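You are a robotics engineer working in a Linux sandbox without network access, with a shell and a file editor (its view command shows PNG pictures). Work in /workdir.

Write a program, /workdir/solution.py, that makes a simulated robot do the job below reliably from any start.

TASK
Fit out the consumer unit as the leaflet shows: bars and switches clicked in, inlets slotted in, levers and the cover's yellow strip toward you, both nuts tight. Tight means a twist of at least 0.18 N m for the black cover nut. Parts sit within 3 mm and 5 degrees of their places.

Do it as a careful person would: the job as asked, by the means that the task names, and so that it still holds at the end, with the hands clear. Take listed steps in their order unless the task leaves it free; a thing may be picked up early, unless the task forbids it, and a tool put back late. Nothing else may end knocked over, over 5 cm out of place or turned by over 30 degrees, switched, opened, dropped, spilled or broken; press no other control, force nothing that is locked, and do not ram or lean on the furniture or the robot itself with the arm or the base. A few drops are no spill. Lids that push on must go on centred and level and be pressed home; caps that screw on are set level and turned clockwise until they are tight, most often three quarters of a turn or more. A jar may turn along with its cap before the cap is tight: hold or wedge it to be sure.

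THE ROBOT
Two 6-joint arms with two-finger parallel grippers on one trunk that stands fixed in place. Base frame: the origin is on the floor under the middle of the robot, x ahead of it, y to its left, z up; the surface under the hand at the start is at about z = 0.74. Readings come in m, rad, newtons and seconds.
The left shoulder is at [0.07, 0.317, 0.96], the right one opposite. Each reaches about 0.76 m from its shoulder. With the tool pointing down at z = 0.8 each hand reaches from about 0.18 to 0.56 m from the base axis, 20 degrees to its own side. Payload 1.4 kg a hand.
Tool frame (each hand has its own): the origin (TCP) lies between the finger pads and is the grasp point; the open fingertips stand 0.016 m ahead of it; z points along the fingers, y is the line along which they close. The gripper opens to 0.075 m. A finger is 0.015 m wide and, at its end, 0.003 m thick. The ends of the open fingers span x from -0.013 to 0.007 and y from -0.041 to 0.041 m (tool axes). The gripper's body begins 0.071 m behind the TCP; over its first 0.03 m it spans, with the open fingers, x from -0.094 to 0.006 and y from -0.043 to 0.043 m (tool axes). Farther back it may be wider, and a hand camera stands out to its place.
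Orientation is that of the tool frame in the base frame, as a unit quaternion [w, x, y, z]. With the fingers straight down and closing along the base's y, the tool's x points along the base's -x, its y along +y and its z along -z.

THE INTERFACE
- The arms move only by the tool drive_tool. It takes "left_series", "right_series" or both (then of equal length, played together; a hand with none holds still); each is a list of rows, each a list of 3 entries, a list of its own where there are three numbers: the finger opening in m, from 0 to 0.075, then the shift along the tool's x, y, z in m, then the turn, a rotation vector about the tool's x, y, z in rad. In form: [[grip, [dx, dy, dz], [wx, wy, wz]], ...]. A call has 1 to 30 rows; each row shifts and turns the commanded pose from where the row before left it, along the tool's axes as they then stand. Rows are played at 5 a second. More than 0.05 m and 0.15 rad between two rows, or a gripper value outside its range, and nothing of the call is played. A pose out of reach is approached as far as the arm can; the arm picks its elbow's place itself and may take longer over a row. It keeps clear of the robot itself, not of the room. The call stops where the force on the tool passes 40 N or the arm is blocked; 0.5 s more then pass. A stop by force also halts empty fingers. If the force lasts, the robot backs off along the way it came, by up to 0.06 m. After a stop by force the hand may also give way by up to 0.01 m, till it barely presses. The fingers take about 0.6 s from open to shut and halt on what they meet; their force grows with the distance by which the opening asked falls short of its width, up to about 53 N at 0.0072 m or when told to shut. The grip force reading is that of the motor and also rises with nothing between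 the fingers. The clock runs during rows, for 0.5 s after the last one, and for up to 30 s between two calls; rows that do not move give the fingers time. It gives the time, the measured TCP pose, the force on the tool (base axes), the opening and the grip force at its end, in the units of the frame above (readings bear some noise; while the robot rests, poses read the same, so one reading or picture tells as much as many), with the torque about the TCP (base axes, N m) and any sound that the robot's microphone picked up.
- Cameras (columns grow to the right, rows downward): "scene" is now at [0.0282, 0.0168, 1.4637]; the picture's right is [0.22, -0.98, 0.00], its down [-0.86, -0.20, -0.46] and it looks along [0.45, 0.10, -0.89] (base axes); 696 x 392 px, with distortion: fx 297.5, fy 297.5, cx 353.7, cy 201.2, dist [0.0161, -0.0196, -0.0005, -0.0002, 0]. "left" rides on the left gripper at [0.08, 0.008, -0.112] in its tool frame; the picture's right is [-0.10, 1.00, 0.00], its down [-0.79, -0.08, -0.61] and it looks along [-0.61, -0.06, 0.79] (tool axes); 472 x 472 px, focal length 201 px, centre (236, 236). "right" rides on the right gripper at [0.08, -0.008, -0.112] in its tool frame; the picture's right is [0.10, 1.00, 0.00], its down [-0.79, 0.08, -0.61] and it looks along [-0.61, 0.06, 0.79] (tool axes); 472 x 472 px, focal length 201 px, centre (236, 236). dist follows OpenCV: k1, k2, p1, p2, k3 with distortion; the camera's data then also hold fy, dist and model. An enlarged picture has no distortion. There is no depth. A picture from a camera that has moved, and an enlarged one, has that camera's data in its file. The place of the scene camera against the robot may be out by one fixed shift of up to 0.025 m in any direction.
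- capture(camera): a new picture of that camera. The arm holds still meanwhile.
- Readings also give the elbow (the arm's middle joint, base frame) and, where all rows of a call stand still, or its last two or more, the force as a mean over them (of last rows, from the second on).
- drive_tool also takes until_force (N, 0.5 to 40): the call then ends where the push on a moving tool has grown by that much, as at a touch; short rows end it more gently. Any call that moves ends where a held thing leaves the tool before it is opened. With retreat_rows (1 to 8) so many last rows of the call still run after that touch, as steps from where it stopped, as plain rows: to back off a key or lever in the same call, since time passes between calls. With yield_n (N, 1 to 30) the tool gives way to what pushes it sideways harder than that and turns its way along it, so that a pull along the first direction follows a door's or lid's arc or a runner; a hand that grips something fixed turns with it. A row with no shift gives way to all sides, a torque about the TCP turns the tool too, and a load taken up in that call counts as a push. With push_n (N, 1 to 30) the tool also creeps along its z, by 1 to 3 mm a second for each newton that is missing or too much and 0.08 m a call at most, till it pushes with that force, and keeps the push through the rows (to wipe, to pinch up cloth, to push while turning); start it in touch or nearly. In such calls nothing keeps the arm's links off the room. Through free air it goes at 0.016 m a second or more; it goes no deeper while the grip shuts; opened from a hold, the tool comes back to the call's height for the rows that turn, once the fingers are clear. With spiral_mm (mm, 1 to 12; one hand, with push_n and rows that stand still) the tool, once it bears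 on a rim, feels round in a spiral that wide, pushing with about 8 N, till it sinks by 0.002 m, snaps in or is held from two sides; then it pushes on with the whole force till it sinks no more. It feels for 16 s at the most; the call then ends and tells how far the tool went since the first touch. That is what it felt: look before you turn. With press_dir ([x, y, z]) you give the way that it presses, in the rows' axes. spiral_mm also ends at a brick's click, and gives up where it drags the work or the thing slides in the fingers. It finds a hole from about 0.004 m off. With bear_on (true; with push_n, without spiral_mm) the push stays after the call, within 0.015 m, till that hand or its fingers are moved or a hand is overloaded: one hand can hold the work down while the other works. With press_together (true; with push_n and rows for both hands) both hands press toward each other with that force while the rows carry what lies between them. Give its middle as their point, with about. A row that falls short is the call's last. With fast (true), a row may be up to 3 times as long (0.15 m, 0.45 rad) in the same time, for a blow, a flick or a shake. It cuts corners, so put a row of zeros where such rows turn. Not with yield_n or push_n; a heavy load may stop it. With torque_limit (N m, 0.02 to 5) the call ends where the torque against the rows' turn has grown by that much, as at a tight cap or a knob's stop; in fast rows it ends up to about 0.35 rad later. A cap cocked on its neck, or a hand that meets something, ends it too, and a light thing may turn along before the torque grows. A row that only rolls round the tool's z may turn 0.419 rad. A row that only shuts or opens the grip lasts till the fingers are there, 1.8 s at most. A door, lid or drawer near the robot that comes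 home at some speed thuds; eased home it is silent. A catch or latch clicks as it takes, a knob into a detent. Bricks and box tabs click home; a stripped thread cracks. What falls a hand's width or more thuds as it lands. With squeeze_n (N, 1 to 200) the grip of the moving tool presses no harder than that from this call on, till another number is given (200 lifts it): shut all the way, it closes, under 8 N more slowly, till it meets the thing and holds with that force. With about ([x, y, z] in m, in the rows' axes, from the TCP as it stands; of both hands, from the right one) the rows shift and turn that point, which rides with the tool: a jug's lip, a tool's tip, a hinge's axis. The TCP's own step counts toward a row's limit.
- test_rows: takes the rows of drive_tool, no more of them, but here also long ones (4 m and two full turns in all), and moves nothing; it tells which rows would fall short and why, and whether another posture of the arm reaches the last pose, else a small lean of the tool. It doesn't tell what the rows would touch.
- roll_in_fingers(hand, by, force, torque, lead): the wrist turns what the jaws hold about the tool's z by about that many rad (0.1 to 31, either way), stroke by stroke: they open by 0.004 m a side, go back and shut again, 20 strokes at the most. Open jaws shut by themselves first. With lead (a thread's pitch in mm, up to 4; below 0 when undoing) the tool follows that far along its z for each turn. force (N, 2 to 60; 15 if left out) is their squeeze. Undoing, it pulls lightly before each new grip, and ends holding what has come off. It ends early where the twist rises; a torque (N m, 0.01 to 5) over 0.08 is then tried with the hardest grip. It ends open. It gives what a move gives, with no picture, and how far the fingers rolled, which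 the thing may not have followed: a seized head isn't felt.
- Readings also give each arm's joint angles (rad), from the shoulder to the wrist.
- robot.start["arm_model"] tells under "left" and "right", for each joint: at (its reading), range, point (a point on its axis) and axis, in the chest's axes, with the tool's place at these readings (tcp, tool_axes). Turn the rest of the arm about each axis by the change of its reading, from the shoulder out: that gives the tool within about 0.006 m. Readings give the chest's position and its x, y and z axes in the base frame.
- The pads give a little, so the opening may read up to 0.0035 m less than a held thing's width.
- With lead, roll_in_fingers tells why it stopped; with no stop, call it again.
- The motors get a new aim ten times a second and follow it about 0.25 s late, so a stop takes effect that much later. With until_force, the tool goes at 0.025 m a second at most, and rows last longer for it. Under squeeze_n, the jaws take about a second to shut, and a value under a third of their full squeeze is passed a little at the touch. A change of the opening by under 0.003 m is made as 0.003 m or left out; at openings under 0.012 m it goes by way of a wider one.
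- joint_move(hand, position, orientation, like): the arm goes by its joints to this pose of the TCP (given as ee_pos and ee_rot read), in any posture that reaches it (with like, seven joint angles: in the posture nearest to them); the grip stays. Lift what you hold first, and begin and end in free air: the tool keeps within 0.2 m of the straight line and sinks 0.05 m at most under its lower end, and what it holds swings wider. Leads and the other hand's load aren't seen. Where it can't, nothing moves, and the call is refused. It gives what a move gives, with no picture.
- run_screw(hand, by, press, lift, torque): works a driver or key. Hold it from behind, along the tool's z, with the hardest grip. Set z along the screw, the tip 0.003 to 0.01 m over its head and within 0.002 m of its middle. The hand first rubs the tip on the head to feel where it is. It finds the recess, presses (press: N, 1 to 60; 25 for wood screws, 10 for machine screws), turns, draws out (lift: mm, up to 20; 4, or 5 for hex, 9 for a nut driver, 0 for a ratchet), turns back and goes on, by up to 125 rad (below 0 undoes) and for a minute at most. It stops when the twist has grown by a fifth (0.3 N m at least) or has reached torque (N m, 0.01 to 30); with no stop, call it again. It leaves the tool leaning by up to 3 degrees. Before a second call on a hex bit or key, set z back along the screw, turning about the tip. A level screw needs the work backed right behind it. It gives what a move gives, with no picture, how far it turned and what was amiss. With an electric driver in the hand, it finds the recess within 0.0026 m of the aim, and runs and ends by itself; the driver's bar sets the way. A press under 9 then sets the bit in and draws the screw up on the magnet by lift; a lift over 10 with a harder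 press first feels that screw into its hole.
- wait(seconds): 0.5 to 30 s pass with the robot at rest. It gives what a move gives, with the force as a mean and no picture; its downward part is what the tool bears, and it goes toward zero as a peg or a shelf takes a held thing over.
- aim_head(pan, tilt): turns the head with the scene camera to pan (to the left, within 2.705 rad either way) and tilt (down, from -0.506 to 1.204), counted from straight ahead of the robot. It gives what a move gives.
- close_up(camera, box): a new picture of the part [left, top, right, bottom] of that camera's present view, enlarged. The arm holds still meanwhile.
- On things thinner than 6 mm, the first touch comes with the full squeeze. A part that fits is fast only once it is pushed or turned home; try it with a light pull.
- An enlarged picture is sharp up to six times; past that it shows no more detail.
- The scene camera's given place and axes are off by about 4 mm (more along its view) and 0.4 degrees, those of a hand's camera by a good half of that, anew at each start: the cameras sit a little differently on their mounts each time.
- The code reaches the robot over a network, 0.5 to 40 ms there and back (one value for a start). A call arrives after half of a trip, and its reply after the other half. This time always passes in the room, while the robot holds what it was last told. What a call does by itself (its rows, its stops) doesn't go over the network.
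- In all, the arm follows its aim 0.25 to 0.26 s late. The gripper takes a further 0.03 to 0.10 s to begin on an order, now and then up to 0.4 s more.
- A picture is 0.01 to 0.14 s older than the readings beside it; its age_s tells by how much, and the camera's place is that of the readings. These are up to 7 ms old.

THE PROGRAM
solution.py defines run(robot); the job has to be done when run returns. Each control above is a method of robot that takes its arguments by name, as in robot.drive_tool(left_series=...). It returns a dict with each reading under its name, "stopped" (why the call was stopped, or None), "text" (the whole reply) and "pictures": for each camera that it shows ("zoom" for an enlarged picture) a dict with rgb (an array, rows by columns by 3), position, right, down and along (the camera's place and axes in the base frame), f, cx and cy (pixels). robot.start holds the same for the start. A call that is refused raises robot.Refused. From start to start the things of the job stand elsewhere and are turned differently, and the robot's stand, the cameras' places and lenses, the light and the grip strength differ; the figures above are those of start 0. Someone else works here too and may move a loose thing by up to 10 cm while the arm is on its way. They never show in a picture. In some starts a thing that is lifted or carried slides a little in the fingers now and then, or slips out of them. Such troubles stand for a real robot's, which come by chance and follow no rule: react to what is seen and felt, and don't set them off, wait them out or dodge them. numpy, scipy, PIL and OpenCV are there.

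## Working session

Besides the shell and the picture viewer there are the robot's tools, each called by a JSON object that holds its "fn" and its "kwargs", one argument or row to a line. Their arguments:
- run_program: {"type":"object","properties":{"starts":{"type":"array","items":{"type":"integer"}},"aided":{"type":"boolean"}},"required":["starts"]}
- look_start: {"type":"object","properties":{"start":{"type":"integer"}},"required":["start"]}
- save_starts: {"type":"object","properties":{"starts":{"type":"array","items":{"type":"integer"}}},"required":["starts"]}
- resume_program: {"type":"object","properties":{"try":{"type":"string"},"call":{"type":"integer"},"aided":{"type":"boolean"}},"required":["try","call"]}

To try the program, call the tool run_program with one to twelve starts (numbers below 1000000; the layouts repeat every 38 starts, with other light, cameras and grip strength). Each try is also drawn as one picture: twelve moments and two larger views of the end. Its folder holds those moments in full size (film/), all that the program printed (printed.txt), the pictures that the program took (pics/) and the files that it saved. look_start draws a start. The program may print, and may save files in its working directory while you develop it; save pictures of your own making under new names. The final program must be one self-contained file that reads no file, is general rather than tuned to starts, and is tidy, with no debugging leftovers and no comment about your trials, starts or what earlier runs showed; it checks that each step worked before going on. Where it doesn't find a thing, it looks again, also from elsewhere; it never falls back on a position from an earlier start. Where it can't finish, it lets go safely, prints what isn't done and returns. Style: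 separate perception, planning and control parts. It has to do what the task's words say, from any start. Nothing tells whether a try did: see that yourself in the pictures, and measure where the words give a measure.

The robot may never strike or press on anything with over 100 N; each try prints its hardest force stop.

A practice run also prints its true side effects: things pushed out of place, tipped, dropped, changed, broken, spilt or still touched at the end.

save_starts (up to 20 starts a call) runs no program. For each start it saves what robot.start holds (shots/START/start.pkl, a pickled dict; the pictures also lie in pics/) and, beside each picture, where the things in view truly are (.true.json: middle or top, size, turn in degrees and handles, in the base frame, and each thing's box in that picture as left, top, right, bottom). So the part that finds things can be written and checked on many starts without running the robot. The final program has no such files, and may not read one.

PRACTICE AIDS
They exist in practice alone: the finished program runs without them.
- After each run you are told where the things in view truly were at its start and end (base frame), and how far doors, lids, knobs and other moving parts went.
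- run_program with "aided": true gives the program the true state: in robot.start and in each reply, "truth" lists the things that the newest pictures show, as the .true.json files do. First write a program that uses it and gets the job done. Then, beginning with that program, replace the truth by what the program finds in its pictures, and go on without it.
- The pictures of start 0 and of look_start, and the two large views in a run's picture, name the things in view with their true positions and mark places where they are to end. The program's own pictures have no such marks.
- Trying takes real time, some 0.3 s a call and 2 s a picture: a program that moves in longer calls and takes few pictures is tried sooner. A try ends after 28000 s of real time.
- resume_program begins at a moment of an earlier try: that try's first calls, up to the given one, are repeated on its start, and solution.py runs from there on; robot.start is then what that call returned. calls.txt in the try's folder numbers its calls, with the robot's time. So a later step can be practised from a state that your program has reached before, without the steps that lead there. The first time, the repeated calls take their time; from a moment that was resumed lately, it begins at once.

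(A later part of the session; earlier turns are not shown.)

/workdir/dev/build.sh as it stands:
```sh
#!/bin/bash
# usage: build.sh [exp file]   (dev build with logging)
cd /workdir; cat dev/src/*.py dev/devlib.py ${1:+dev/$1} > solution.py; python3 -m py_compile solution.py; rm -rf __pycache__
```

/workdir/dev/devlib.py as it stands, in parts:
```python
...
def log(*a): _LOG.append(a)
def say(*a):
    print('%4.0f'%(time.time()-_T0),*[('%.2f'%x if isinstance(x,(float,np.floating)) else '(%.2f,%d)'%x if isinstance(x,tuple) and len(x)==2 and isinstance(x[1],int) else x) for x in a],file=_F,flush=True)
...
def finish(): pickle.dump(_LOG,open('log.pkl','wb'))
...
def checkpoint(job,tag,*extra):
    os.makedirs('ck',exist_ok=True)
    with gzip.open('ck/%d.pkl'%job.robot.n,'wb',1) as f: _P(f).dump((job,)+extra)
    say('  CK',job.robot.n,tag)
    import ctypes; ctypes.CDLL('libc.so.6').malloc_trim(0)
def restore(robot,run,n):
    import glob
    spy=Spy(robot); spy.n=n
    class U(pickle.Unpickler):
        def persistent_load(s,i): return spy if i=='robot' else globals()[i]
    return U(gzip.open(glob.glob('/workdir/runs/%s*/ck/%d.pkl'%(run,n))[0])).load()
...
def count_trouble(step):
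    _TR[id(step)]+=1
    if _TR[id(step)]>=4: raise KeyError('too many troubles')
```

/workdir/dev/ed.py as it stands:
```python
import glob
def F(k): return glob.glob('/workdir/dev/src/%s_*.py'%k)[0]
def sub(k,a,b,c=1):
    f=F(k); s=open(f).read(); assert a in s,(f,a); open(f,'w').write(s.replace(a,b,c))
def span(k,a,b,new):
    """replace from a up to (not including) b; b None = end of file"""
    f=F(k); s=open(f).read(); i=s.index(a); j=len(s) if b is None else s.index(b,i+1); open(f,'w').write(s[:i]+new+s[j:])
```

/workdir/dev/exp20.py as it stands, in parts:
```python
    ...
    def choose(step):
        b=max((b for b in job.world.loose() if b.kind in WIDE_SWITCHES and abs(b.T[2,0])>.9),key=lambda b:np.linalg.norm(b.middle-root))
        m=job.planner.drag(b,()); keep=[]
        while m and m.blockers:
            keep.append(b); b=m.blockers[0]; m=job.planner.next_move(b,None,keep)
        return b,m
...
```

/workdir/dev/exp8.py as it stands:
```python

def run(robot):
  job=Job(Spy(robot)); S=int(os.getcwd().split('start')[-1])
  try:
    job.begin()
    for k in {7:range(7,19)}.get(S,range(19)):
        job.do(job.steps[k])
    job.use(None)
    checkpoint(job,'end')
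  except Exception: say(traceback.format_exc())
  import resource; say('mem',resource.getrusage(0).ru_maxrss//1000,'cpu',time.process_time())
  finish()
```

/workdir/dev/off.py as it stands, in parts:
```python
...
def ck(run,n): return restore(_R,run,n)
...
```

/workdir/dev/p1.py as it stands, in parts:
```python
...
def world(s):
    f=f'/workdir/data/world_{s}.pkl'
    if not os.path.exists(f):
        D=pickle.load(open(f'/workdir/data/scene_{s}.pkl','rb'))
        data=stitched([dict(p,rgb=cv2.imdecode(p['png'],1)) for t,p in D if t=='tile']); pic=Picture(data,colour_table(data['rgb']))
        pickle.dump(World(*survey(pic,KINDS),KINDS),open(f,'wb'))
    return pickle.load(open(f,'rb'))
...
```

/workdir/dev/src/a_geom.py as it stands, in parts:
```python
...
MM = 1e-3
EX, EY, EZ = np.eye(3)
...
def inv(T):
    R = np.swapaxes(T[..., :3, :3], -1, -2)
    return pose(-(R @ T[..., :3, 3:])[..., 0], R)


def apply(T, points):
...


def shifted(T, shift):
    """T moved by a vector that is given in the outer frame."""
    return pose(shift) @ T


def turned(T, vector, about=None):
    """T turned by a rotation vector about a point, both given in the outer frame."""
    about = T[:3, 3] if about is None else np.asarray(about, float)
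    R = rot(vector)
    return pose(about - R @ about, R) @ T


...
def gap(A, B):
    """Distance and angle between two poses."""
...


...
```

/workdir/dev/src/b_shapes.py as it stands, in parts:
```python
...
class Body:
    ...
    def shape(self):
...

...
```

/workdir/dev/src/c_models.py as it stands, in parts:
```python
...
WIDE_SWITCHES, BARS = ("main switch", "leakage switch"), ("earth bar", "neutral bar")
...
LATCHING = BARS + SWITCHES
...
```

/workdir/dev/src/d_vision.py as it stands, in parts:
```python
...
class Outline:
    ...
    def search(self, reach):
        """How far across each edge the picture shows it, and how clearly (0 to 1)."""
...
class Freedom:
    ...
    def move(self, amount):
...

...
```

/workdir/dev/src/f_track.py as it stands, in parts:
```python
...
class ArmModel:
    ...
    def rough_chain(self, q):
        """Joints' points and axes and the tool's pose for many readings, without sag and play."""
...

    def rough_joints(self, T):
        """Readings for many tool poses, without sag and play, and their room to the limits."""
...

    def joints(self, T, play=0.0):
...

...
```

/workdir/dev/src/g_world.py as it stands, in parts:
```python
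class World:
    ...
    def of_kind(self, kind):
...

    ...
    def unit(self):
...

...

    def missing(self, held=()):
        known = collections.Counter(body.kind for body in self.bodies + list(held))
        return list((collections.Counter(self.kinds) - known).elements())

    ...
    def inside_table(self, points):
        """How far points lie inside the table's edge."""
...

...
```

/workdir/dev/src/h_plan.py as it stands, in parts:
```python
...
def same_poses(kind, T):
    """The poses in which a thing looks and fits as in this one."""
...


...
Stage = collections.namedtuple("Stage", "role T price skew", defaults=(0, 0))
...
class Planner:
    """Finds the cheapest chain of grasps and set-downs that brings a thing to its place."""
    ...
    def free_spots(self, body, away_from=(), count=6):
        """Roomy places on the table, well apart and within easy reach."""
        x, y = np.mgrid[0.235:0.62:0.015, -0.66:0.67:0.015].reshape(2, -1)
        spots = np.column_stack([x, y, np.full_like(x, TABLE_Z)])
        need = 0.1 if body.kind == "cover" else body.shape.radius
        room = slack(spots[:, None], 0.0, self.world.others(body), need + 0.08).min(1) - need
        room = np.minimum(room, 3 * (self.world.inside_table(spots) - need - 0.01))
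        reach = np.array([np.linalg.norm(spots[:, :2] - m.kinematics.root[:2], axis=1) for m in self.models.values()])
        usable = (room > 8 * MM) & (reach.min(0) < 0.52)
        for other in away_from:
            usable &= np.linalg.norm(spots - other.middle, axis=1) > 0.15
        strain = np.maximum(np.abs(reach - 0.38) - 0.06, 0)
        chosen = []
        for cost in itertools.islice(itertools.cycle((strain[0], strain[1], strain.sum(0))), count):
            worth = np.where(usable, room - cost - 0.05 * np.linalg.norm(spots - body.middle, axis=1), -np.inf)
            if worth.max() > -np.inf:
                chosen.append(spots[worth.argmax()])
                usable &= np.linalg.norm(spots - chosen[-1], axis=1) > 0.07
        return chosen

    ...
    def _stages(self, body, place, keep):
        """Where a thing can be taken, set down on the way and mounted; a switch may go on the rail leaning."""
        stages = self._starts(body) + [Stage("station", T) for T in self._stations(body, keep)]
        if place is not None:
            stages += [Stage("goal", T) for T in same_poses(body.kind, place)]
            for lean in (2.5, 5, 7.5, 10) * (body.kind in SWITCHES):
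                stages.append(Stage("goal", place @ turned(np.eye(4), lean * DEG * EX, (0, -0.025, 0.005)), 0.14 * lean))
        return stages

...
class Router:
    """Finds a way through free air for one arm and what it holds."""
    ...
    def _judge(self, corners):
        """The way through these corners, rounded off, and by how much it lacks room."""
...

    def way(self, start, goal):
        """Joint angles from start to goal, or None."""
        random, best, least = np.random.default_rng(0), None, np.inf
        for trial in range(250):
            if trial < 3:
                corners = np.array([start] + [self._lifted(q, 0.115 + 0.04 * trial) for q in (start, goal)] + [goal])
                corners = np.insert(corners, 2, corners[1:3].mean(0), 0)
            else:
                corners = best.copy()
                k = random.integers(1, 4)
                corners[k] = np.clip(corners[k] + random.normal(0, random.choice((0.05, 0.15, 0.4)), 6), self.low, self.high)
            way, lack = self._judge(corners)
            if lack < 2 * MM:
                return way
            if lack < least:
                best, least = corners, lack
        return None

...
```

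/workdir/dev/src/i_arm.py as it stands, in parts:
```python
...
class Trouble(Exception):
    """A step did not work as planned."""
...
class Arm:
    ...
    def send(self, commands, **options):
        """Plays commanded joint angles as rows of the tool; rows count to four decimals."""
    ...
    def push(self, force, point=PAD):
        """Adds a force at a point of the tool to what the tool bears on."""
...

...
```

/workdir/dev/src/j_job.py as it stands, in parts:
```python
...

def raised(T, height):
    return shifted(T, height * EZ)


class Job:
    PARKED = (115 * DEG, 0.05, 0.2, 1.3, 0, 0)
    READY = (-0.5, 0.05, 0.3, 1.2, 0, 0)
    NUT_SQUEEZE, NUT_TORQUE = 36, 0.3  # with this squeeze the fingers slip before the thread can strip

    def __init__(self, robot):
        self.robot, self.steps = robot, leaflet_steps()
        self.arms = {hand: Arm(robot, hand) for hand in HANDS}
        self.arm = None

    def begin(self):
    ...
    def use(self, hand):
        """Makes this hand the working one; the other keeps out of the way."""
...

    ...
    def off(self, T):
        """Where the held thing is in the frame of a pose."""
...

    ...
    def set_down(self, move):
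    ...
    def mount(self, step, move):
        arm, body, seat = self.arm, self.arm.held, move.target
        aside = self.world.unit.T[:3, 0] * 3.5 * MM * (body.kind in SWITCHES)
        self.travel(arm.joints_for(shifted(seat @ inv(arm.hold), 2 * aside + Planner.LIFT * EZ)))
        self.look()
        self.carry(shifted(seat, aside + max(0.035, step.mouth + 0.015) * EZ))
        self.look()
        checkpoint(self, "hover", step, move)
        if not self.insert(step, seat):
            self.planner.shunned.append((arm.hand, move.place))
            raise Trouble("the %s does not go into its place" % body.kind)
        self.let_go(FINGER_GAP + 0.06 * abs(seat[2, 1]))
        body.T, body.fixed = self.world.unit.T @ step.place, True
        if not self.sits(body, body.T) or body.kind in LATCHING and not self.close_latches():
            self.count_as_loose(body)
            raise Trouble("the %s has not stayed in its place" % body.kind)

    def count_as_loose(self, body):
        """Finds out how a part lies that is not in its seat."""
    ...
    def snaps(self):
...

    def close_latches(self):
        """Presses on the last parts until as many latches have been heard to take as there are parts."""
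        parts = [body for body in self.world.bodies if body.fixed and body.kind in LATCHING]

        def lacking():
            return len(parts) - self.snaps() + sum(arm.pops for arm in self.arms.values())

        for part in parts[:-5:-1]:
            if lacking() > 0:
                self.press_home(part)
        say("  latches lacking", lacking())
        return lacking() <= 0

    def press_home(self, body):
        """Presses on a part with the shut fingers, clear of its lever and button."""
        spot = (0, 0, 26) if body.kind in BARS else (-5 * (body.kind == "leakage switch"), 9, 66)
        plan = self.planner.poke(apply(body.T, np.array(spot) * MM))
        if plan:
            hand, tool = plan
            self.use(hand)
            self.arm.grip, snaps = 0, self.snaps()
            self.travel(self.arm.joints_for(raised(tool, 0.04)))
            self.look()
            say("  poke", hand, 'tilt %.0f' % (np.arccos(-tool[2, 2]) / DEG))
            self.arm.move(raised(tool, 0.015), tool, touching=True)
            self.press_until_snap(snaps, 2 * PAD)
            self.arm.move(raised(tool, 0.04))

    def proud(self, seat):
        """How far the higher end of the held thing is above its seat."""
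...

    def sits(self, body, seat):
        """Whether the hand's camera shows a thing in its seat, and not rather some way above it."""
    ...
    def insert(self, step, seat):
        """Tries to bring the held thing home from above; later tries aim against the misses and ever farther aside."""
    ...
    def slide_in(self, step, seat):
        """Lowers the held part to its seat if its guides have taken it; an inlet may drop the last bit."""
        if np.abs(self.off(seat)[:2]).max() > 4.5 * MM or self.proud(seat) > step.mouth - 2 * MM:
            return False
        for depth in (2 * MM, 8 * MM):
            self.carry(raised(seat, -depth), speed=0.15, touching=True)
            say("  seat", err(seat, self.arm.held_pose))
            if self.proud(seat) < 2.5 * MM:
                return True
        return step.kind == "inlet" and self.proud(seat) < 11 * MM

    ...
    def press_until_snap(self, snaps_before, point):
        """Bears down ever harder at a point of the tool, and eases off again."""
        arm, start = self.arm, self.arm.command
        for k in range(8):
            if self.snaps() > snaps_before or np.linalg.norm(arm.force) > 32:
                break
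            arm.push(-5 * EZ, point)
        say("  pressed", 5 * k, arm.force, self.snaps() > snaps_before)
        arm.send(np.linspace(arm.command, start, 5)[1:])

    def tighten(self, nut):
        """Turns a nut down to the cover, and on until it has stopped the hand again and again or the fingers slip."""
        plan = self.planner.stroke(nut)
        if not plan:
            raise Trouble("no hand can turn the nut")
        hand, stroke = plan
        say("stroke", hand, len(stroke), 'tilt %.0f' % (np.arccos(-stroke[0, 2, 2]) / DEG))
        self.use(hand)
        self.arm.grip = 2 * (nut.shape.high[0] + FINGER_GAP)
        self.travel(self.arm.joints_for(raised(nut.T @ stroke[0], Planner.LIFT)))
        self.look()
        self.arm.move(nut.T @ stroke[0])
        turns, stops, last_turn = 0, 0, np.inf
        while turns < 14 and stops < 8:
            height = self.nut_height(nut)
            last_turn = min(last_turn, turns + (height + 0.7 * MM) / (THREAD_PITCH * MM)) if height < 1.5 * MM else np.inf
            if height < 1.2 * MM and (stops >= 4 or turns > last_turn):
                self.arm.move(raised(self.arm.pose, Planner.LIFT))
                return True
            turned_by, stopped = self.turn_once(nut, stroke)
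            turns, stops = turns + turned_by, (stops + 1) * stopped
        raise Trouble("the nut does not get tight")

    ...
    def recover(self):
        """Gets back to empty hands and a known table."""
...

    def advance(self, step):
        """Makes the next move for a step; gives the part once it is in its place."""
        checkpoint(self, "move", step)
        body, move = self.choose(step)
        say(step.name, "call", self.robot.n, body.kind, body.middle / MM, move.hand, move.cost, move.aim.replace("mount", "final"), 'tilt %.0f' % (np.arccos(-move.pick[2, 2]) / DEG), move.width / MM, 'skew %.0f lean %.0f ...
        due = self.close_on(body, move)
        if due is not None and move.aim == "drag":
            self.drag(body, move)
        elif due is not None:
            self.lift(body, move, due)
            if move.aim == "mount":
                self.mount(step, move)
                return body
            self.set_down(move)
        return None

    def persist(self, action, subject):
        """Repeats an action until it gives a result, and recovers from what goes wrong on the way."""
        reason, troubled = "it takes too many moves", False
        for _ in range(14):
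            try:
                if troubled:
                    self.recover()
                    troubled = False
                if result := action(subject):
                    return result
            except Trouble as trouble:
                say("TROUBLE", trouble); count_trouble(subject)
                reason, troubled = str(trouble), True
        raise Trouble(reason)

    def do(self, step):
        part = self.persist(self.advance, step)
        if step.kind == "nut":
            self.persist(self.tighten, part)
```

```bash
cd /workdir/dev && cat > an14.py <<'E'
import glob,re,sys
for d in sorted(g for a in sys.argv[1:] for g in glob.glob('/workdir/runs/%s*/log.txt'%a)):
    L=open(d).read().split('\n'); o=[]; n=0; st=part=''
    for i,l in enumerate(L):
        if '(part' in l: part=l; st='lift'
        if '  hold' in l: st='travel'; n+=1
        if 'held (' in l and st=='travel': st='down'
        if 'left the tool' in l and '!!' in l:
            f=next((x for x in L[i:i+14] if 'found [(' in x),'')
            m=re.search(r"found \[\('(.*?)', array\((.*?)\), array\((.*?)\)",f); p=re.search(r'call \d+ (.*?\])',part)
            o.append('   #%d %s %s row%s %s -> %s'%(n,p and p[1],st,re.search(r'row (\d+)',l)[1],'thud'*('thud' in l+L[i+2]),m and m.groups()[1:]))
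    if n>8 or o: print(d.split('/')[-2],n,'refits',sum('refit' in l and 'True' in l for l in L),'moved',sum('no longer' in l for l in L)); [print(re.sub(' +',' ',x)) for x in o]
E
python3 an14.py 029 03
```

```text
029_start27 22 refits 0 moved 0
031_start13 28 refits 0 moved 0
031_start27 30 refits 0 moved 0
031_start42 9 refits 0 moved 1
031_start46 14 refits 0 moved 0
031_start50 11 refits 0 moved 0
033_start16 30 refits 0 moved 0
033_start17 27 refits 2 moved 0
033_start18 22 refits 0 moved 0
033_start19 16 refits 0 moved 0
033_start20 36 refits 0 moved 1
033_start23 26 refits 0 moved 0
033_start45 26 refits 1 moved 0
034_start24 23 refits 0 moved 0
034_start28 32 refits 0 moved 0
 #16 breaker [442.6 115.5 776.5] travel row5 -> ('[408.9, 127.9, 776.5]', '[0.0, 0.0, 1.0]')
 #19 breaker [506.0 228.7 776.5] lift row6 -> ('[504.0, 228.5, 776.5]', '[0.0, 0.0, 1.0]')
 #29 cover [ 464.9 -464.3 763.0] lift row6 -> ('[ 463.3, -464.4, 763.0]', '[0.0, 0.0, 1.0]')
034_start32 32 refits 2 moved 0
034_start37 8 refits 0 moved 0
 #5 neutral bar [344.9 -32.6 746.5] travel row22 thud -> None
034_start53 12 refits 0 moved 0
034_start56 9 refits 0 moved 0
034_start83 20 refits 0 moved 0
036_start2 0 refits 0 moved 0
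 #0 breaker [496.3 332.8 776.5] lift row6 -> None
```

```bash
cd /workdir/dev && grep -n -B9 -A2 "left the tool; .*\[" ../runs/034_start37/log.txt | grep "CK\|part\|!!" | cut -c1-200; cat > t9.py <<'E'
exec(open('/workdir/dev/off.py').read())
n=int(sys.argv[1])
job,step=ck('034_start37',n)[:2]
b,m=job.choose(step); arm=job.arms[m.hand]; W=job.world
print(b.middle/MM,m.target[:3,3]/MM,W.inside_table(np.array([b.middle,m.target[:3,3]]))/MM)
W.bodies.remove(b); hold=inv(m.pick)@b.T
R=Router(W,arm.model,m.width,apply(hold,b.shape.points[:150]))
way=R.way(*(arm.model.joints(raised(T,.06)) for T in (m.pick,m.place)))
P=(arm.model.rough_chain(way)[2]@hold)[:,:3,3]
print(np.c_[P,W.inside_table(P)][::4]/MM)
E
python3 t9.py $(grep -B9 "left the tool; .*\[" ../runs/034_start37/log.txt | grep CK | tail -1 | awk '{print $3}')
```

```text
71- 239   CK 141 move
72- 240 neutral bar (part 2) call 141 neutral bar [344.9 -32.6 746.5] right 3.13  tilt 50 60.00 skew 0 lean 0
78: 263    !! 153 drive_tool stopped in row 22 (right hand): the held thing left the tool; the commanded pose is now the measured one []
80- 264    !! 154 drive_tool heard: thud, thud ['heard']
[344.9 -32.6 746.5] [340.0 -15.0 740.0] [63.8 60.4]
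[[343.3 -18.0 810.0  63.4]
 [344.2 -17.4 844.4  64.3]
 [341.4 -17.5 851.6  61.6]
 [338.1 -18.7 834.0  58.2]
 [335.8 -21.8 820.8  55.6]
 [334.7 -25.7 812.5  54.2]
 [334.9 -29.3 809.2  54.1]
 [336.3 -31.5 811.2  55.3]
 [338.3 -31.0 818.2  57.4]
 [340.2 -27.0 830.1  59.5]
 [340.8 -18.8 846.2  60.9]
 [340.7 -12.1 838.1  61.3]
 [340.4 -12.9 803.1  60.9]]
```

```bash
cd /workdir/dev && python3 - <<'E'
from ed import *
sub('h','''            for lean in (2.5''','''            for drop in (6, 12) * (body.kind == "inlet"):
                stages += [Stage("goal", raised(T, drop * MM), 0.06 * drop) for T in same_poses("inlet", place)]
            for lean in (2.5''')
sub('h','''and mounted; a switch may go on the rail leaning."""''','''and mounted; inlets may be let go high, switches leaning."""''')
span('j','def raised(T','class Job','')
sub('a','''def turned(T''','''def raised(T, height):
    return shifted(T, height * EZ)


def turned(T''')
sub('h','''        room = np.minimum(room, 3 * (self.world.inside_table(spots) - need - 0.01))
''','''        inside = self.world.inside_table(spots) - need
        room = np.minimum(room, 3 * (inside - 0.01))
''')
sub('h','''room - cost - 0.05 * np.linalg.norm(spots - body.middle, axis=1), -np.inf)''','''merit - cost, -np.inf)''')
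sub('h','''        chosen = []
''','''        merit, chosen = room + 0.7 * np.minimum(inside, 0.1) - 0.05 * np.linalg.norm(spots - body.middle, axis=1), []
''')
sub('h','''    def way(self, start, goal):
        """Joint angles from start to goal, or None."""
''','''    def _low_way(self, start, goal):
        """A way on which the held thing goes straight and no higher than it has to; or None."""
        T = self.model.rough_chain(np.linspace(start, goal, 9))[2]
        T[:, :3, 3] = np.linspace(T[0, :3, 3], T[-1, :3, 3], 9)
        for rise in np.arange(0, 0.061, 0.015):
            q, room = self.model.rough_joints(raised(T, rise))
            way, lack = self._judge(np.vstack([start, q, goal]))
            if lack < 2 * MM and room.min() > 0.05 and np.abs(np.diff(q, axis=0)).max() < 0.8:
                return way
        return None

    def way(self, start, goal):
        """Joint angles from start to goal, or None."""
        if len(self.load) and (way := self._low_way(start, goal)) is not None:
            return way
''')
sub('g','''    def missing(self''','''    def part_for(self, step):
        """The part that sits in a step's place, or None."""
        seated = (body for body in self.of_kind(step.kind) if body.fixed)
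        return next((body for body in seated if gap(body.T, self.unit.T @ step.place)[0] < 9 * MM), None)

    def missing(self''')
sub('j','''        if not self.sits(body, body.T) or body.kind in LATCHING and not self.close_latches():''','''        if not self.sits(body, body.T):''')
sub('j','''        checkpoint(self, "hover", step, move)
''','''        self.snaps_before_part = self.snaps()
        checkpoint(self, "hover", step, move)
''')
sub('j','''        self.arm = None
''','''        self.arm, self.snaps_before_part, self.unheard_latches = None, 0, 0
''')
span('j','    def close_latches','        plan = self.planner.poke','''    def close_latches(self, part):
        """Presses on the last parts until as many latches have been heard to take as there are parts."""
        parts = [body for body in self.world.bodies if body.fixed and body.kind in LATCHING]

        def lacking():
            return len(parts) - self.snaps() + sum(arm.pops for arm in self.arms.values())

        for body in parts[:-5:-1]:
            if lacking() > self.unheard_latches:
                self.press_home(body)
            if self.snaps() == self.snaps_before_part:
                self.count_as_loose(part)
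                raise Trouble("the %s does not click in" % part.kind)
        self.unheard_latches = lacking()
        say("  latches lacking", lacking())

    def press_home(self, body):
        """Presses on the middle of a part with the shut fingers, clear of its lever and button."""
        spot = (0, 0, 26) if body.kind in BARS else (0, 1, 66.4)
''')
span('j','''        for k in range(8):
            if self.snaps() > snaps_before''','    def tighten','''        try:
            for k in range(8):
                if self.snaps() > snaps_before or np.linalg.norm(arm.force) > 32:
                    break
                arm.push(-5 * EZ, point)
            say("  pressed", 5 * k, arm.force, self.snaps() > snaps_before)
            arm.send(np.linspace(arm.command, start, 5)[1:])
        except Trouble:  # a stop takes the load off by itself
            if arm.slipped:
                raise

''')
sub('j','''                self.arm.move(raised(self.arm.pose, Planner.LIFT))
                return True
''','''                self.arm.move(raised(self.arm.pose, Planner.LIFT))
                return
''')
sub('j','''        if not self.insert(step, seat):''','''        drop = (seat - self.world.unit.T @ step.place)[2, 3] * (step.kind == "inlet")
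        if not self.insert(step._replace(mouth=step.mouth - drop), seat):''')
sub('j','''step.kind == "inlet" and self.proud(seat) < 11 * MM''','''step.kind == "inlet" and self.proud(seat) < step.mouth - 8 * MM''')
sub('j','''    def advance(self, step):
        """Makes the next move for a step; gives the part once it is in its place."""
        checkpoint(self, "move", step)
''','''    def fetch(self, step):
        """Makes the next move that brings a part toward a step's place."""
''')
span('j','''                self.mount(step, move)
''',None,'''                self.mount(step, move)
            else:
                self.set_down(move)

    def advance(self, step):
        """Does the next thing that a step needs; tells whether the step is done."""
        checkpoint(self, "move", step)
        part = self.world.part_for(step)
        if not part:
            self.fetch(step)
        elif step.kind in LATCHING:
            self.close_latches(part)
        elif step.kind == "nut":
            self.tighten(part)
        return bool(part)

    def do(self, step):
        """Advances a step until it is done, and recovers from what goes wrong on the way."""
        reason, troubled = "it takes too many moves", False
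        for _ in range(18):
            try:
                if troubled:
                    self.recover()
                    troubled = False
                if self.advance(step):
                    return
            except Trouble as trouble:
                say("TROUBLE", trouble); count_trouble(step)
                reason, troubled = str(trouble), True
        raise Trouble(reason)
''')
E
cat > t9.py <<'E'
exec(open('/workdir/dev/p1.py').read().split("if __name__")[0])
job,step=ck('034_start56',276)[:2]
for st in job.steps[3:7]:
    b,m=job.choose(st); print(m.cost,m.aim,m.hand)
E
python3 t9.py
cat > exp21.py <<'E'

def run(robot):
  job,step=restore(robot,RUN,CALL)[:2]
  for k,v in dict(snaps_before_part=job.snaps(),unheard_latches=0).items(): job.__dict__.setdefault(k,v)
  try:
    for st in job.steps[[s.name for s in job.steps].index(step.name):][:COUNT]:
        job.do(st)
    job.use(None)
  except Exception: say(traceback.format_exc())
  finish()
E
cat > res.sh <<'E'
#!/bin/bash
# res.sh RUN CALL [COUNT]: build a resume program
cd /workdir/dev; sed "s/RUN/'$1'/; s/CALL/$2/; s/COUNT/${3:-19}/" exp21.py > /workdir/dev/_e.py; ./build.sh _e.py
E
chmod +x res.sh; sed -i 's/{7:range(7,19)}/{7:range(7,19),121:range(7,19),94:range(0,19)}/' exp8.py; ./build.sh exp8.py
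```

```text
4.3578014 mount right
3.2125654 mount right
2.9123871 mount right
2.75707 mount right
```

{"fn": "run_program", "kwargs": {
  "starts": [121,94,78,21,25,26,29,30]
}}

```text
start 121: the program ran to its end; ended at 712 s after 483 calls; force stops 0; side effects: none; picture: runs/037_start121/film.png
truly, at the start (base frame, m): cable inlet middle [0.37, 0.173, 0.758], turned -17.0 degrees; cable inlet middle [0.387, -0.015, 0.758], turned 37.0 degrees; cable inlet middle [0.447, -0.209, 0.758], turned 34.0 degrees; cable inlet middle [0.357, -0.144, 0.758], turned -120.0 degrees; white front cover middle [0.612, -0.332, 0.763], turned 18.0 degrees; red main switch middle [0.486, 0.4, 0.758], turned 176.0 degrees; blue earth leakage switch middle [0.632, 0.362, 0.758], turned -13.0 degrees; narrow circuit breaker middle [0.58, 0.25, 0.776], turned -72.0 degrees; narrow circuit breaker middle [0.392, 0.404, 0.776], turned -83.0 degrees; narrow circuit breaker middle [0.295, 0.352, 0.776], turned -96.0 degrees; blue earth leakage switch middle [0.365, 0.089, 0.758], turned 174.0 degrees; narrow circuit breaker middle [0.4, 0.299, 0.776], turned -67.0 degrees; narrow circuit breaker middle [0.401, 0.235, 0.776], turned -87.0 degrees; narrow circuit breaker middle [0.462, 0.192, 0.776], turned -79.0 degrees; green earth bar middle [0.282, 0.255, 0.752], turned -76.0 degrees; blue neutral bar middle [0.316, 0.281, 0.746], turned -60.0 degrees
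truly, at the end (base frame, m): cable inlet middle [0.37, 0.173, 0.758], turned -17.0 degrees; cable inlet middle [0.387, -0.015, 0.758], turned 37.0 degrees; cable inlet middle [0.447, -0.209, 0.758], turned 34.0 degrees; cable inlet middle [0.357, -0.144, 0.758], turned -120.0 degrees; white front cover middle [0.612, -0.332, 0.763], turned 18.0 degrees; red main switch middle [0.513, 0.09, 0.783], turned -76.0 degrees; blue earth leakage switch middle [0.543, -0.034, 0.783], turned -76.0 degrees; narrow circuit breaker middle [0.558, -0.096, 0.783], turned -76.0 degrees; narrow circuit breaker middle [0.553, -0.078, 0.783], turned -76.0 degrees; narrow circuit breaker middle [0.549, -0.06, 0.783], turned -76.0 degrees; blue earth leakage switch middle [0.521, 0.055, 0.783], turned -76.0 degrees; narrow circuit breaker middle [0.528, 0.028, 0.783], turned -77.0 degrees; narrow circuit breaker middle [0.536, -0.007, 0.783], turned -76.0 degrees; narrow circuit breaker middle [0.532, 0.011, 0.783], turned -76.0 degrees; green earth bar middle [0.282, 0.255, 0.752], turned -76.0 degrees; blue neutral bar middle [0.316, 0.281, 0.746], turned -60.0 degrees

start 94: the program ran to its end; ended at 1138 s after 774 calls; force stops 0; side effects: none; picture: runs/037_start94/film.png
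truly, at the start (base frame, m): cable inlet middle [0.422, -0.098, 0.758], turned -75.0 degrees; cable inlet middle [0.494, -0.19, 0.758], turned -118.0 degrees; cable inlet middle [0.386, -0.041, 0.758], turned 137.0 degrees; white front cover middle [0.618, -0.418, 0.763], turned 29.0 degrees; red main switch middle [0.48, 0.425, 0.758], turned 102.0 degrees; blue earth leakage switch middle [0.635, 0.4, 0.758], turned 84.0 degrees; narrow circuit breaker middle [0.695, 0.145, 0.776], turned -92.0 degrees; narrow circuit breaker middle [0.52, 0.352, 0.776], turned -93.0 degrees; narrow circuit breaker middle [0.546, 0.309, 0.776], turned -75.0 degrees; blue earth leakage switch middle [0.706, 0.251, 0.758], turned -158.0 degrees; narrow circuit breaker middle [0.489, 0.245, 0.776], turned -103.0 degrees; narrow circuit breaker middle [0.386, 0.132, 0.776], turned -73.0 degrees; narrow circuit breaker middle [0.545, 0.167, 0.776], turned -72.0 degrees; green earth bar middle [0.413, 0.044, 0.746], turned 159.0 degrees; blue neutral bar middle [0.404, 0.27, 0.746], turned 96.0 degrees; blue neutral bar middle [0.329, 0.244, 0.746], turned -114.0 degrees
truly, at the end (base frame, m): cable inlet middle [0.66, 0.033, 0.762], turned -81.0 degrees; cable inlet middle [0.679, -0.077, 0.762], turned -80.0 degrees; cable inlet middle [0.688, -0.132, 0.762], turned -81.0 degrees; cable inlet middle [0.67, -0.023, 0.762], turned 99.0 degrees; white front cover middle [0.618, -0.418, 0.763], turned 29.0 degrees; red main switch middle [0.581, 0.027, 0.783], turned -80.0 degrees; blue earth leakage switch middle [0.602, -0.099, 0.783], turned -81.0 degrees; narrow circuit breaker middle [0.695, 0.145, 0.776], turned -92.0 degrees; narrow circuit breaker middle [0.597, -0.072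, 0.783], turned -81.0 degrees; narrow circuit breaker middle [0.606, -0.126, 0.783], turned -81.0 degrees; blue earth leakage switch middle [0.587, -0.009, 0.783], turned -80.0 degrees; narrow circuit breaker middle [0.594, -0.054, 0.783], turned -81.0 degrees; narrow circuit breaker middle [0.591, -0.036, 0.783], turned -81.0 degrees; narrow circuit breaker middle [0.545, 0.167, 0.776], turned -72.0 degrees; green earth bar middle [0.517, 0.005, 0.756], turned 100.0 degrees; blue neutral bar middle [0.544, -0.153, 0.756], turned -81.0 degrees

start 78: the program ran to its end; ended at 1798 s after 1082 calls; force stops 0; side effects: none; picture: runs/037_start78/film.png
truly, at the start (base frame, m): cable inlet middle [0.368, -0.059, 0.758], turned 119.0 degrees; cable inlet middle [0.408, 0.007, 0.758], turned 50.0 degrees; cable inlet middle [0.347, 0.045, 0.758], turned -38.0 degrees; cable inlet middle [0.361, -0.202, 0.758], turned -34.0 degrees; white front cover middle [0.449, -0.42, 0.763], turned 157.0 degrees; red main switch middle [0.683, 0.314, 0.758], turned -88.0 degrees; blue earth leakage switch middle [0.816, 0.263, 0.758], turned 5.0 degrees; narrow circuit breaker middle [0.69, 0.112, 0.776], turned -67.0 degrees; narrow circuit breaker middle [0.51, 0.391, 0.776], turned -82.0 degrees; narrow circuit breaker middle [0.477, 0.337, 0.776], turned -92.0 degrees; blue earth leakage switch middle [0.629, 0.223, 0.776], turned -100.0 degrees; narrow circuit breaker middle [0.403, 0.215, 0.776], turned -93.0 degrees; narrow circuit breaker middle [0.535, 0.278, 0.776], turned -85.0 degrees; narrow circuit breaker middle [0.541, 0.182, 0.776], turned -105.0 degrees; green earth bar middle [0.366, 0.3, 0.746], turned 165.0 degrees; blue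 neutral bar middle [0.538, 0.468, 0.746], turned 114.0 degrees
truly, at the end (base frame, m): cable inlet middle [0.582, -0.128, 0.762], turned 82.0 degrees; cable inlet middle [0.606, 0.038, 0.762], turned 82.0 degrees; white front cover middle [0.516, -0.033, 0.785], turned -98.0 degrees; red main switch middle [0.528, 0.056, 0.783], turned -98.0 degrees; blue earth leakage switch middle [0.51, -0.07, 0.783], turned -98.0 degrees; narrow circuit breaker middle [0.501, -0.133, 0.783], turned -99.0 degrees; narrow circuit breaker middle [0.506, -0.097, 0.783], turned -99.0 degrees; narrow circuit breaker middle [0.514, -0.043, 0.783], turned -98.0 degrees; blue earth leakage switch middle [0.523, 0.02, 0.783], turned -98.0 degrees; narrow circuit breaker middle [0.519, -0.007, 0.783], turned -97.0 degrees; narrow circuit breaker middle [0.516, -0.025, 0.782], turned -98.0 degrees; narrow circuit breaker middle [0.504, -0.115, 0.783], turned -99.0 degrees; green earth bar middle [0.461, 0.054, 0.756], turned -98.0 degrees; blue neutral bar middle [0.45, -0.025, 0.756], turned -98.0 degrees; black cover nut middle [0.496, -0.171, 0.809], turned -180.0 degrees; black cover nut middle [0.535, 0.102, 0.809], turned 14.0 degrees

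start 21: the program ran to its end; ended at 1996 s after 1189 calls; force stops 0; side effects: none; picture: runs/037_start21/film.png
truly, at the start (base frame, m): cable inlet middle [0.301, -0.112, 0.758], turned -14.0 degrees; cable inlet middle [0.421, 0.297, 0.758], turned -144.0 degrees; cable inlet middle [0.364, -0.114, 0.758], turned 162.0 degrees; cable inlet middle [0.403, 0.005, 0.758], turned 53.0 degrees; white front cover middle [0.51, -0.457, 0.763], turned 83.0 degrees; red main switch middle [0.763, 0.368, 0.758], turned 65.0 degrees; blue earth leakage switch middle [0.671, 0.283, 0.776], turned -101.0 degrees; narrow circuit breaker middle [0.65, 0.173, 0.776], turned -108.0 degrees; narrow circuit breaker middle [0.604, 0.357, 0.776], turned -99.0 degrees; narrow circuit breaker middle [0.562, 0.31, 0.776], turned -106.0 degrees; blue earth leakage switch middle [0.654, 0.089, 0.758], turned 147.0 degrees; narrow circuit breaker middle [0.541, 0.255, 0.776], turned -82.0 degrees; narrow circuit breaker middle [0.372, 0.141, 0.776], turned -66.0 degrees; narrow circuit breaker middle [0.472, 0.151, 0.776], turned -92.0 degrees; green earth bar middle [0.291, 0.066, 0.746], turned 94.0 degrees; blue neutral bar middle [0.461, 0.474, 0.746], turned -85.0 degrees
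truly, at the end (base frame, m): cable inlet middle [0.593, -0.043, 0.762], turned -95.0 degrees; cable inlet middle [0.598, 0.013, 0.762], turned -95.0 degrees; cable inlet middle [0.588, -0.099, 0.762], turned 85.0 degrees; cable inlet middle [0.583, -0.155, 0.762], turned 85.0 degrees; white front cover middle [0.512, -0.065, 0.785], turned -95.0 degrees; red main switch middle [0.519, 0.027, 0.783], turned -95.0 degrees; blue earth leakage switch middle [0.515, -0.01, 0.783], turned -95.0 degrees; narrow circuit breaker middle [0.505, -0.127, 0.783], turned -95.0 degrees; narrow circuit breaker middle [0.502, -0.164, 0.783], turned -96.0 degrees; narrow circuit breaker middle [0.504, -0.146, 0.783], turned -95.0 degrees; blue earth leakage switch middle [0.508, -0.1, 0.783], turned -95.0 degrees; narrow circuit breaker middle [0.51, -0.073, 0.783], turned -95.0 degrees; narrow circuit breaker middle [0.513, -0.037, 0.782], turned -95.0 degrees; narrow circuit breaker middle [0.512, -0.055, 0.783], turned -94.0 degrees; green earth bar middle [0.452, 0.021, 0.756], turned 85.0 degrees; blue neutral bar middle [0.445, -0.058, 0.756], turned 85.0 degrees

start 25: the program ran to its end; ended at 1938 s after 1205 calls; force stops 1, the hardest at 40 N; side effects: none; picture: runs/037_start25/film.png
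truly, at the start (base frame, m): cable inlet middle [0.309, 0.404, 0.758], turned -146.0 degrees; cable inlet middle [0.312, 0.036, 0.758], turned 138.0 degrees; cable inlet middle [0.27, -0.087, 0.758], turned 26.0 degrees; cable inlet middle [0.32, -0.263, 0.758], turned -66.0 degrees; white front cover middle [0.512, -0.442, 0.763], turned -176.0 degrees; red main switch middle [0.547, 0.294, 0.758], turned -104.0 degrees; blue earth leakage switch middle [0.422, 0.471, 0.758], turned -94.0 degrees; narrow circuit breaker middle [0.563, 0.15, 0.776], turned -104.0 degrees; narrow circuit breaker middle [0.444, 0.375, 0.776], turned -83.0 degrees; narrow circuit breaker middle [0.353, 0.327, 0.776], turned -101.0 degrees; blue earth leakage switch middle [0.635, 0.423, 0.758], turned 111.0 degrees; narrow circuit breaker middle [0.313, 0.248, 0.776], turned -76.0 degrees; narrow circuit breaker middle [0.421, 0.235, 0.776], turned -113.0 degrees; narrow circuit breaker middle [0.368, 0.161, 0.776], turned -86.0 degrees; green earth bar middle [0.337, 0.105, 0.746], turned 4.0 degrees; blue neutral bar middle [0.328, 0.469, 0.746], turned 56.0 degrees
truly, at the end (base frame, m): white front cover middle [0.455, -0.046, 0.785], turned -93.0 degrees; red main switch middle [0.46, 0.045, 0.783], turned -93.0 degrees; blue earth leakage switch middle [0.458, 0.008, 0.783], turned -94.0 degrees; narrow circuit breaker middle [0.449, -0.146, 0.783], turned -93.0 degrees; narrow circuit breaker middle [0.454, -0.055, 0.783], turned -93.0 degrees; narrow circuit breaker middle [0.451, -0.11, 0.783], turned -94.0 degrees; blue earth leakage switch middle [0.452, -0.083, 0.783], turned -93.0 degrees; narrow circuit breaker middle [0.455, -0.037, 0.783], turned -93.0 degrees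; narrow circuit breaker middle [0.45, -0.128, 0.783], turned -93.0 degrees; narrow circuit breaker middle [0.456, -0.019, 0.783], turned -93.0 degrees; black cover nut middle [0.447, -0.184, 0.809], turned 98.0 degrees; black cover nut middle [0.462, 0.092, 0.809], turned 50.0 degrees

start 26: the program ran to its end; ended at 1987 s after 1158 calls; force stops 0; side effects: none; picture: runs/037_start26/film.png
truly, at the start (base frame, m): cable inlet middle [0.297, 0.103, 0.758], turned -137.0 degrees; cable inlet middle [0.361, 0.076, 0.758], turned -115.0 degrees; cable inlet middle [0.308, -0.073, 0.758], turned 143.0 degrees; cable inlet middle [0.33, -0.242, 0.758], turned -73.0 degrees; white front cover middle [0.549, -0.468, 0.763], turned 177.0 degrees; red main switch middle [0.694, 0.397, 0.758], turned 40.0 degrees; blue earth leakage switch middle [0.642, 0.268, 0.758], turned -114.0 degrees; narrow circuit breaker middle [0.598, 0.107, 0.776], turned -94.0 degrees; narrow circuit breaker middle [0.554, 0.382, 0.776], turned -115.0 degrees; narrow circuit breaker middle [0.4, 0.318, 0.776], turned -108.0 degrees; blue earth leakage switch middle [0.426, 0.435, 0.758], turned 151.0 degrees; narrow circuit breaker middle [0.523, 0.275, 0.776], turned -94.0 degrees; narrow circuit breaker middle [0.468, 0.206, 0.776], turned -121.0 degrees; narrow circuit breaker middle [0.573, 0.175, 0.776], turned -77.0 degrees; green earth bar middle [0.322, 0.002, 0.746], turned -99.0 degrees; blue neutral bar middle [0.325, 0.188, 0.746], turned -39.0 degrees
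truly, at the end (base frame, m): cable inlet middle [0.593, -0.003, 0.762], turned -91.0 degrees; white front cover middle [0.513, -0.085, 0.785], turned -91.0 degrees; red main switch middle [0.513, 0.005, 0.783], turned -91.0 degrees; blue earth leakage switch middle [0.511, -0.122, 0.783], turned -91.0 degrees; narrow circuit breaker middle [0.51, -0.186, 0.783], turned -92.0 degrees; narrow circuit breaker middle [0.51, -0.149, 0.783], turned -91.0 degrees; narrow circuit breaker middle [0.512, -0.058, 0.783], turned -91.0 degrees; blue earth leakage switch middle [0.513, -0.031, 0.783], turned -91.0 degrees; narrow circuit breaker middle [0.511, -0.095, 0.783], turned -91.0 degrees; narrow circuit breaker middle [0.512, -0.076, 0.783], turned -92.0 degrees; narrow circuit breaker middle [0.51, -0.167, 0.783], turned -92.0 degrees; blue neutral bar middle [0.446, -0.084, 0.756], turned -91.0 degrees; black cover nut middle [0.514, 0.052, 0.809], turned 20.0 degrees; black cover nut middle [0.509, -0.224, 0.809], turned -98.0 degrees

start 29: the program ran to its end; ended at 1830 s after 1061 calls; force stops 0; side effects: none; picture: runs/037_start29/film.png
truly, at the start (base frame, m): cable inlet middle [0.316, -0.165, 0.758], turned 148.0 degrees; cable inlet middle [0.646, -0.122, 0.758], turned 93.0 degrees; cable inlet middle [0.298, -0.064, 0.758], turned 44.0 degrees; cable inlet middle [0.269, -0.215, 0.758], turned -151.0 degrees; white front cover middle [0.409, -0.481, 0.763], turned 1.0 degrees; red main switch middle [0.478, 0.398, 0.758], turned 106.0 degrees; blue earth leakage switch middle [0.727, 0.255, 0.758], turned -173.0 degrees; narrow circuit breaker middle [0.595, -0.004, 0.776], turned -100.0 degrees; narrow circuit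 breaker middle [0.534, 0.249, 0.776], turned -112.0 degrees; narrow circuit breaker middle [0.406, 0.193, 0.776], turned -75.0 degrees; blue earth leakage switch middle [0.634, 0.138, 0.758], turned 50.0 degrees; narrow circuit breaker middle [0.514, 0.174, 0.776], turned -108.0 degrees; narrow circuit breaker middle [0.5, 0.126, 0.776], turned -85.0 degrees; narrow circuit breaker middle [0.482, 0.042, 0.776], turned -81.0 degrees; green earth bar middle [0.564, 0.334, 0.746], turned 103.0 degrees; blue neutral bar middle [0.412, 0.331, 0.746], turned -7.0 degrees
truly, at the end (base frame, m): cable inlet middle [0.583, -0.103, 0.762], turned 79.0 degrees; cable inlet middle [0.563, -0.214, 0.762], turned -100.0 degrees; cable inlet middle [0.572, -0.158, 0.762], turned 79.0 degrees; white front cover middle [0.489, -0.171, 0.785], turned -100.0 degrees; red main switch middle [0.505, -0.082, 0.783], turned -100.0 degrees; blue earth leakage switch middle [0.482, -0.208, 0.783], turned -101.0 degrees; narrow circuit breaker middle [0.471, -0.27, 0.783], turned -101.0 degrees; narrow circuit breaker middle [0.477, -0.234, 0.783], turned -101.0 degrees; narrow circuit breaker middle [0.49, -0.163, 0.783], turned -101.0 degrees; blue earth leakage switch middle [0.499, -0.118, 0.783], turned -101.0 degrees; narrow circuit breaker middle [0.474, -0.252, 0.783], turned -101.0 degrees; narrow circuit breaker middle [0.487, -0.181, 0.783], turned -101.0 degrees; narrow circuit breaker middle [0.494, -0.145, 0.783], turned -101.0 degrees; green earth bar middle [0.438, -0.081, 0.756], turned 79.0 degrees; blue neutral bar middle [0.409, -0.239, 0.756], turned -100.0 degrees; blue neutral bar middle [0.424, -0.16, 0.756], turned 79.0 degrees

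start 30: the program ran to its end; ended at 1762 s after 1024 calls; force stops 0; side effects: none; picture: runs/037_start30/film.png
truly, at the start (base frame, m): cable inlet middle [0.319, 0.197, 0.758], turned 127.0 degrees; cable inlet middle [0.36, -0.154, 0.758], turned 76.0 degrees; cable inlet middle [0.418, 0.113, 0.758], turned -9.0 degrees; cable inlet middle [0.368, -0.342, 0.758], turned 175.0 degrees; white front cover middle [0.442, -0.558, 0.763], turned -29.0 degrees; red main switch middle [0.654, 0.353, 0.758], turned -97.0 degrees; blue earth leakage switch middle [0.602, 0.221, 0.776], turned -88.0 degrees; narrow circuit breaker middle [0.619, 0.06, 0.776], turned -130.0 degrees; narrow circuit breaker middle [0.502, 0.268, 0.776], turned -100.0 degrees; narrow circuit breaker middle [0.463, 0.223, 0.776], turned -90.0 degrees; blue earth leakage switch middle [0.714, 0.188, 0.758], turned 161.0 degrees; narrow circuit breaker middle [0.479, 0.166, 0.776], turned -86.0 degrees; narrow circuit breaker middle [0.514, 0.115, 0.776], turned -92.0 degrees; narrow circuit breaker middle [0.446, 0.058, 0.776], turned -92.0 degrees; green earth bar middle [0.36, 0.296, 0.746], turned -81.0 degrees; blue neutral bar middle [0.346, 0.079, 0.746], turned 89.0 degrees
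truly, at the end (base frame, m): cable inlet middle [0.576, -0.243, 0.762], turned 85.0 degrees; cable inlet middle [0.58, -0.187, 0.762], turned 85.0 degrees; cable inlet middle [0.584, -0.131, 0.762], turned 85.0 degrees; white front cover middle [0.503, -0.151, 0.785], turned -95.0 degrees; red main switch middle [0.51, -0.062, 0.783], turned -95.0 degrees; blue earth leakage switch middle [0.507, -0.098, 0.783], turned -95.0 degrees; narrow circuit breaker middle [0.494, -0.252, 0.783], turned -95.0 degrees; narrow circuit breaker middle [0.497, -0.216, 0.783], turned -95.0 degrees; narrow circuit breaker middle [0.503, -0.143, 0.783], turned -95.0 degrees; blue earth leakage switch middle [0.5, -0.189, 0.782], turned -95.0 degrees; narrow circuit breaker middle [0.502, -0.161, 0.783], turned -95.0 degrees; narrow circuit breaker middle [0.496, -0.234, 0.783], turned -95.0 degrees; narrow circuit breaker middle [0.505, -0.125, 0.783], turned -95.0 degrees; green earth bar middle [0.443, -0.067, 0.756], turned 85.0 degrees; blue neutral bar middle [0.437, -0.147, 0.756], turned 85.0 degrees; blue neutral bar middle [0.43, -0.227, 0.756], turned 85.0 degrees
```

```bash
cd /workdir/dev && python3 sm.py 037
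```

```text
037_start121 8:lL. 9:rL. 10:L.. 11:L. 12:L. 13:lR.. 14:lR. 15:lR.. 16:lR.[741@413 no cover is within reach][757@413 no cover is within reach][766@413 no cover is within reach][776@413 no cover is within reach] <<KeyError: 'too many troubles'>> T 776
037_start21 1:rrL. 2:lL. 3:llR. 4:L. 5:R. 6:R. 7:R. 8:llL. 9:lR. 10:R. 11:L..{ 477 heard: snap, pop ['heard'} 12:lR. 13:llR. 14:R. 15:lR. 16:lR. 17:R. 18:L..S'''''''''''''''!!!! 19:lR...S''''''''''![1894@884 right arm fell short: stopped in row 21 (right hand): held thing left tool;]S!'!'!![2009@884 right arm fell short: stopped in row 18 (right hand): held thing left tool;]S!!'!![2097@884 right arm fell short: stopped in row 20 (right hand): held thing left tool;]S!'!'!'!' T 2232
037_start25 1:r[118@42 a inlet is no longer where it was]rR. 2:rrR. 3:llR. 4:R. 5:R. 6:lR{ 333 stopped in row 4 (right h}[578@314 right arm fell short: stopped in row 4 (right hand): force on tool passed i]R.. 7:lR. 8:lL. 9:lL. 10:L. 11:L. 12:L. 13:llR. 14:lR. 15:lR. 16:lR. 17:R[1348@799 right hand's camera does not show things where they should be]R.. 18:L.S''!!''!''''!![1690@846 left arm fell short: stopped in row 16 (left hand): held thing left tool; c]S'!!![1765@846 left arm fell short: stopped in row 17 (left hand): held thing left tool; c]S'!!!! 19:L.....S''''''''''!!!! T 2150
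037_start26 1:r[90@42 a nut is no longer where it was]rrR. 2:rR. 3:rR. 4:L.. 5:R.... 6:R..... 7:R. 8:l[652@365 fingers did not get round main switch]l~llL. 9:lR. 10:lR.. 11:lR. 12:lR. 13:lR. 14:lR. 15:lR. 16:lR. 17:R. 18:L..S''''!'!''''''!'!!!! 19:R.S''''''''''!!!! T 2100
037_start29 1:llR. 2:lR. 3:lrR. 4:R. 5:R. 6:R. 7:R. 8:lR. 9:l[646@363 left arm fell short: stopped in row 9 (left hand): held thing left tool; co]lR. 10:R. 11:lR. 12:lR. 13:llR. 14:lR. 15:lR. 16:lR. 17:R[1303@770 fingers did not close on cover]R. 18:R.S''''!''''''''''''!!!! 19:R.S''''''''''!!! T 2058
037_start30 1:llR. 2:llR. 3:llR. 4:R. 5:R. 6:R. 7:R. 8:lR. 9:lR. 10:R. 11:lR. 12:lR. 13:lR. 14:lR. 15:lR. 16:lR. 17:R. 18:R.S''!''!!!'!'!'!'''''!'''!!!! 19:R.S''''''''''! T 1878
037_start78 1:lL. 2:l[152@83 left arm fell short: stopped in row 5 (left hand): held thing left tool; co]lR. 3:llR. 4:L. 5:L. 6:R. 7:R. 8:lllL. 9:lL.. 10:L. 11:L. 12:lR.{ 539 heard: snap, pop ['heard'} 13:l~l~lR. 14:lR. 15:lR. 16:lR. 17:R. 18:L.......S'''''''''''''''!!!! 19:lR.S''''''''''!!!! T 1993
037_start94 1:llL. 2:llR. 3:l[300@165 left arm fell short: stopped in row 6 (left hand): held thing left tool; co]llR.. 4:L. 5:R. 6:R. 7:R. 8:lL.. 9:lL.. 10:R. 11:lR. 12:lR. 13:llR. 14:lR.[1169@703 no breaker is within reach][1181@703 no breaker is within reach][1189@703 no breaker is within reach][1196@703 no breaker is within reach] <<KeyError: 'too many troubles'>> T 1196
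```

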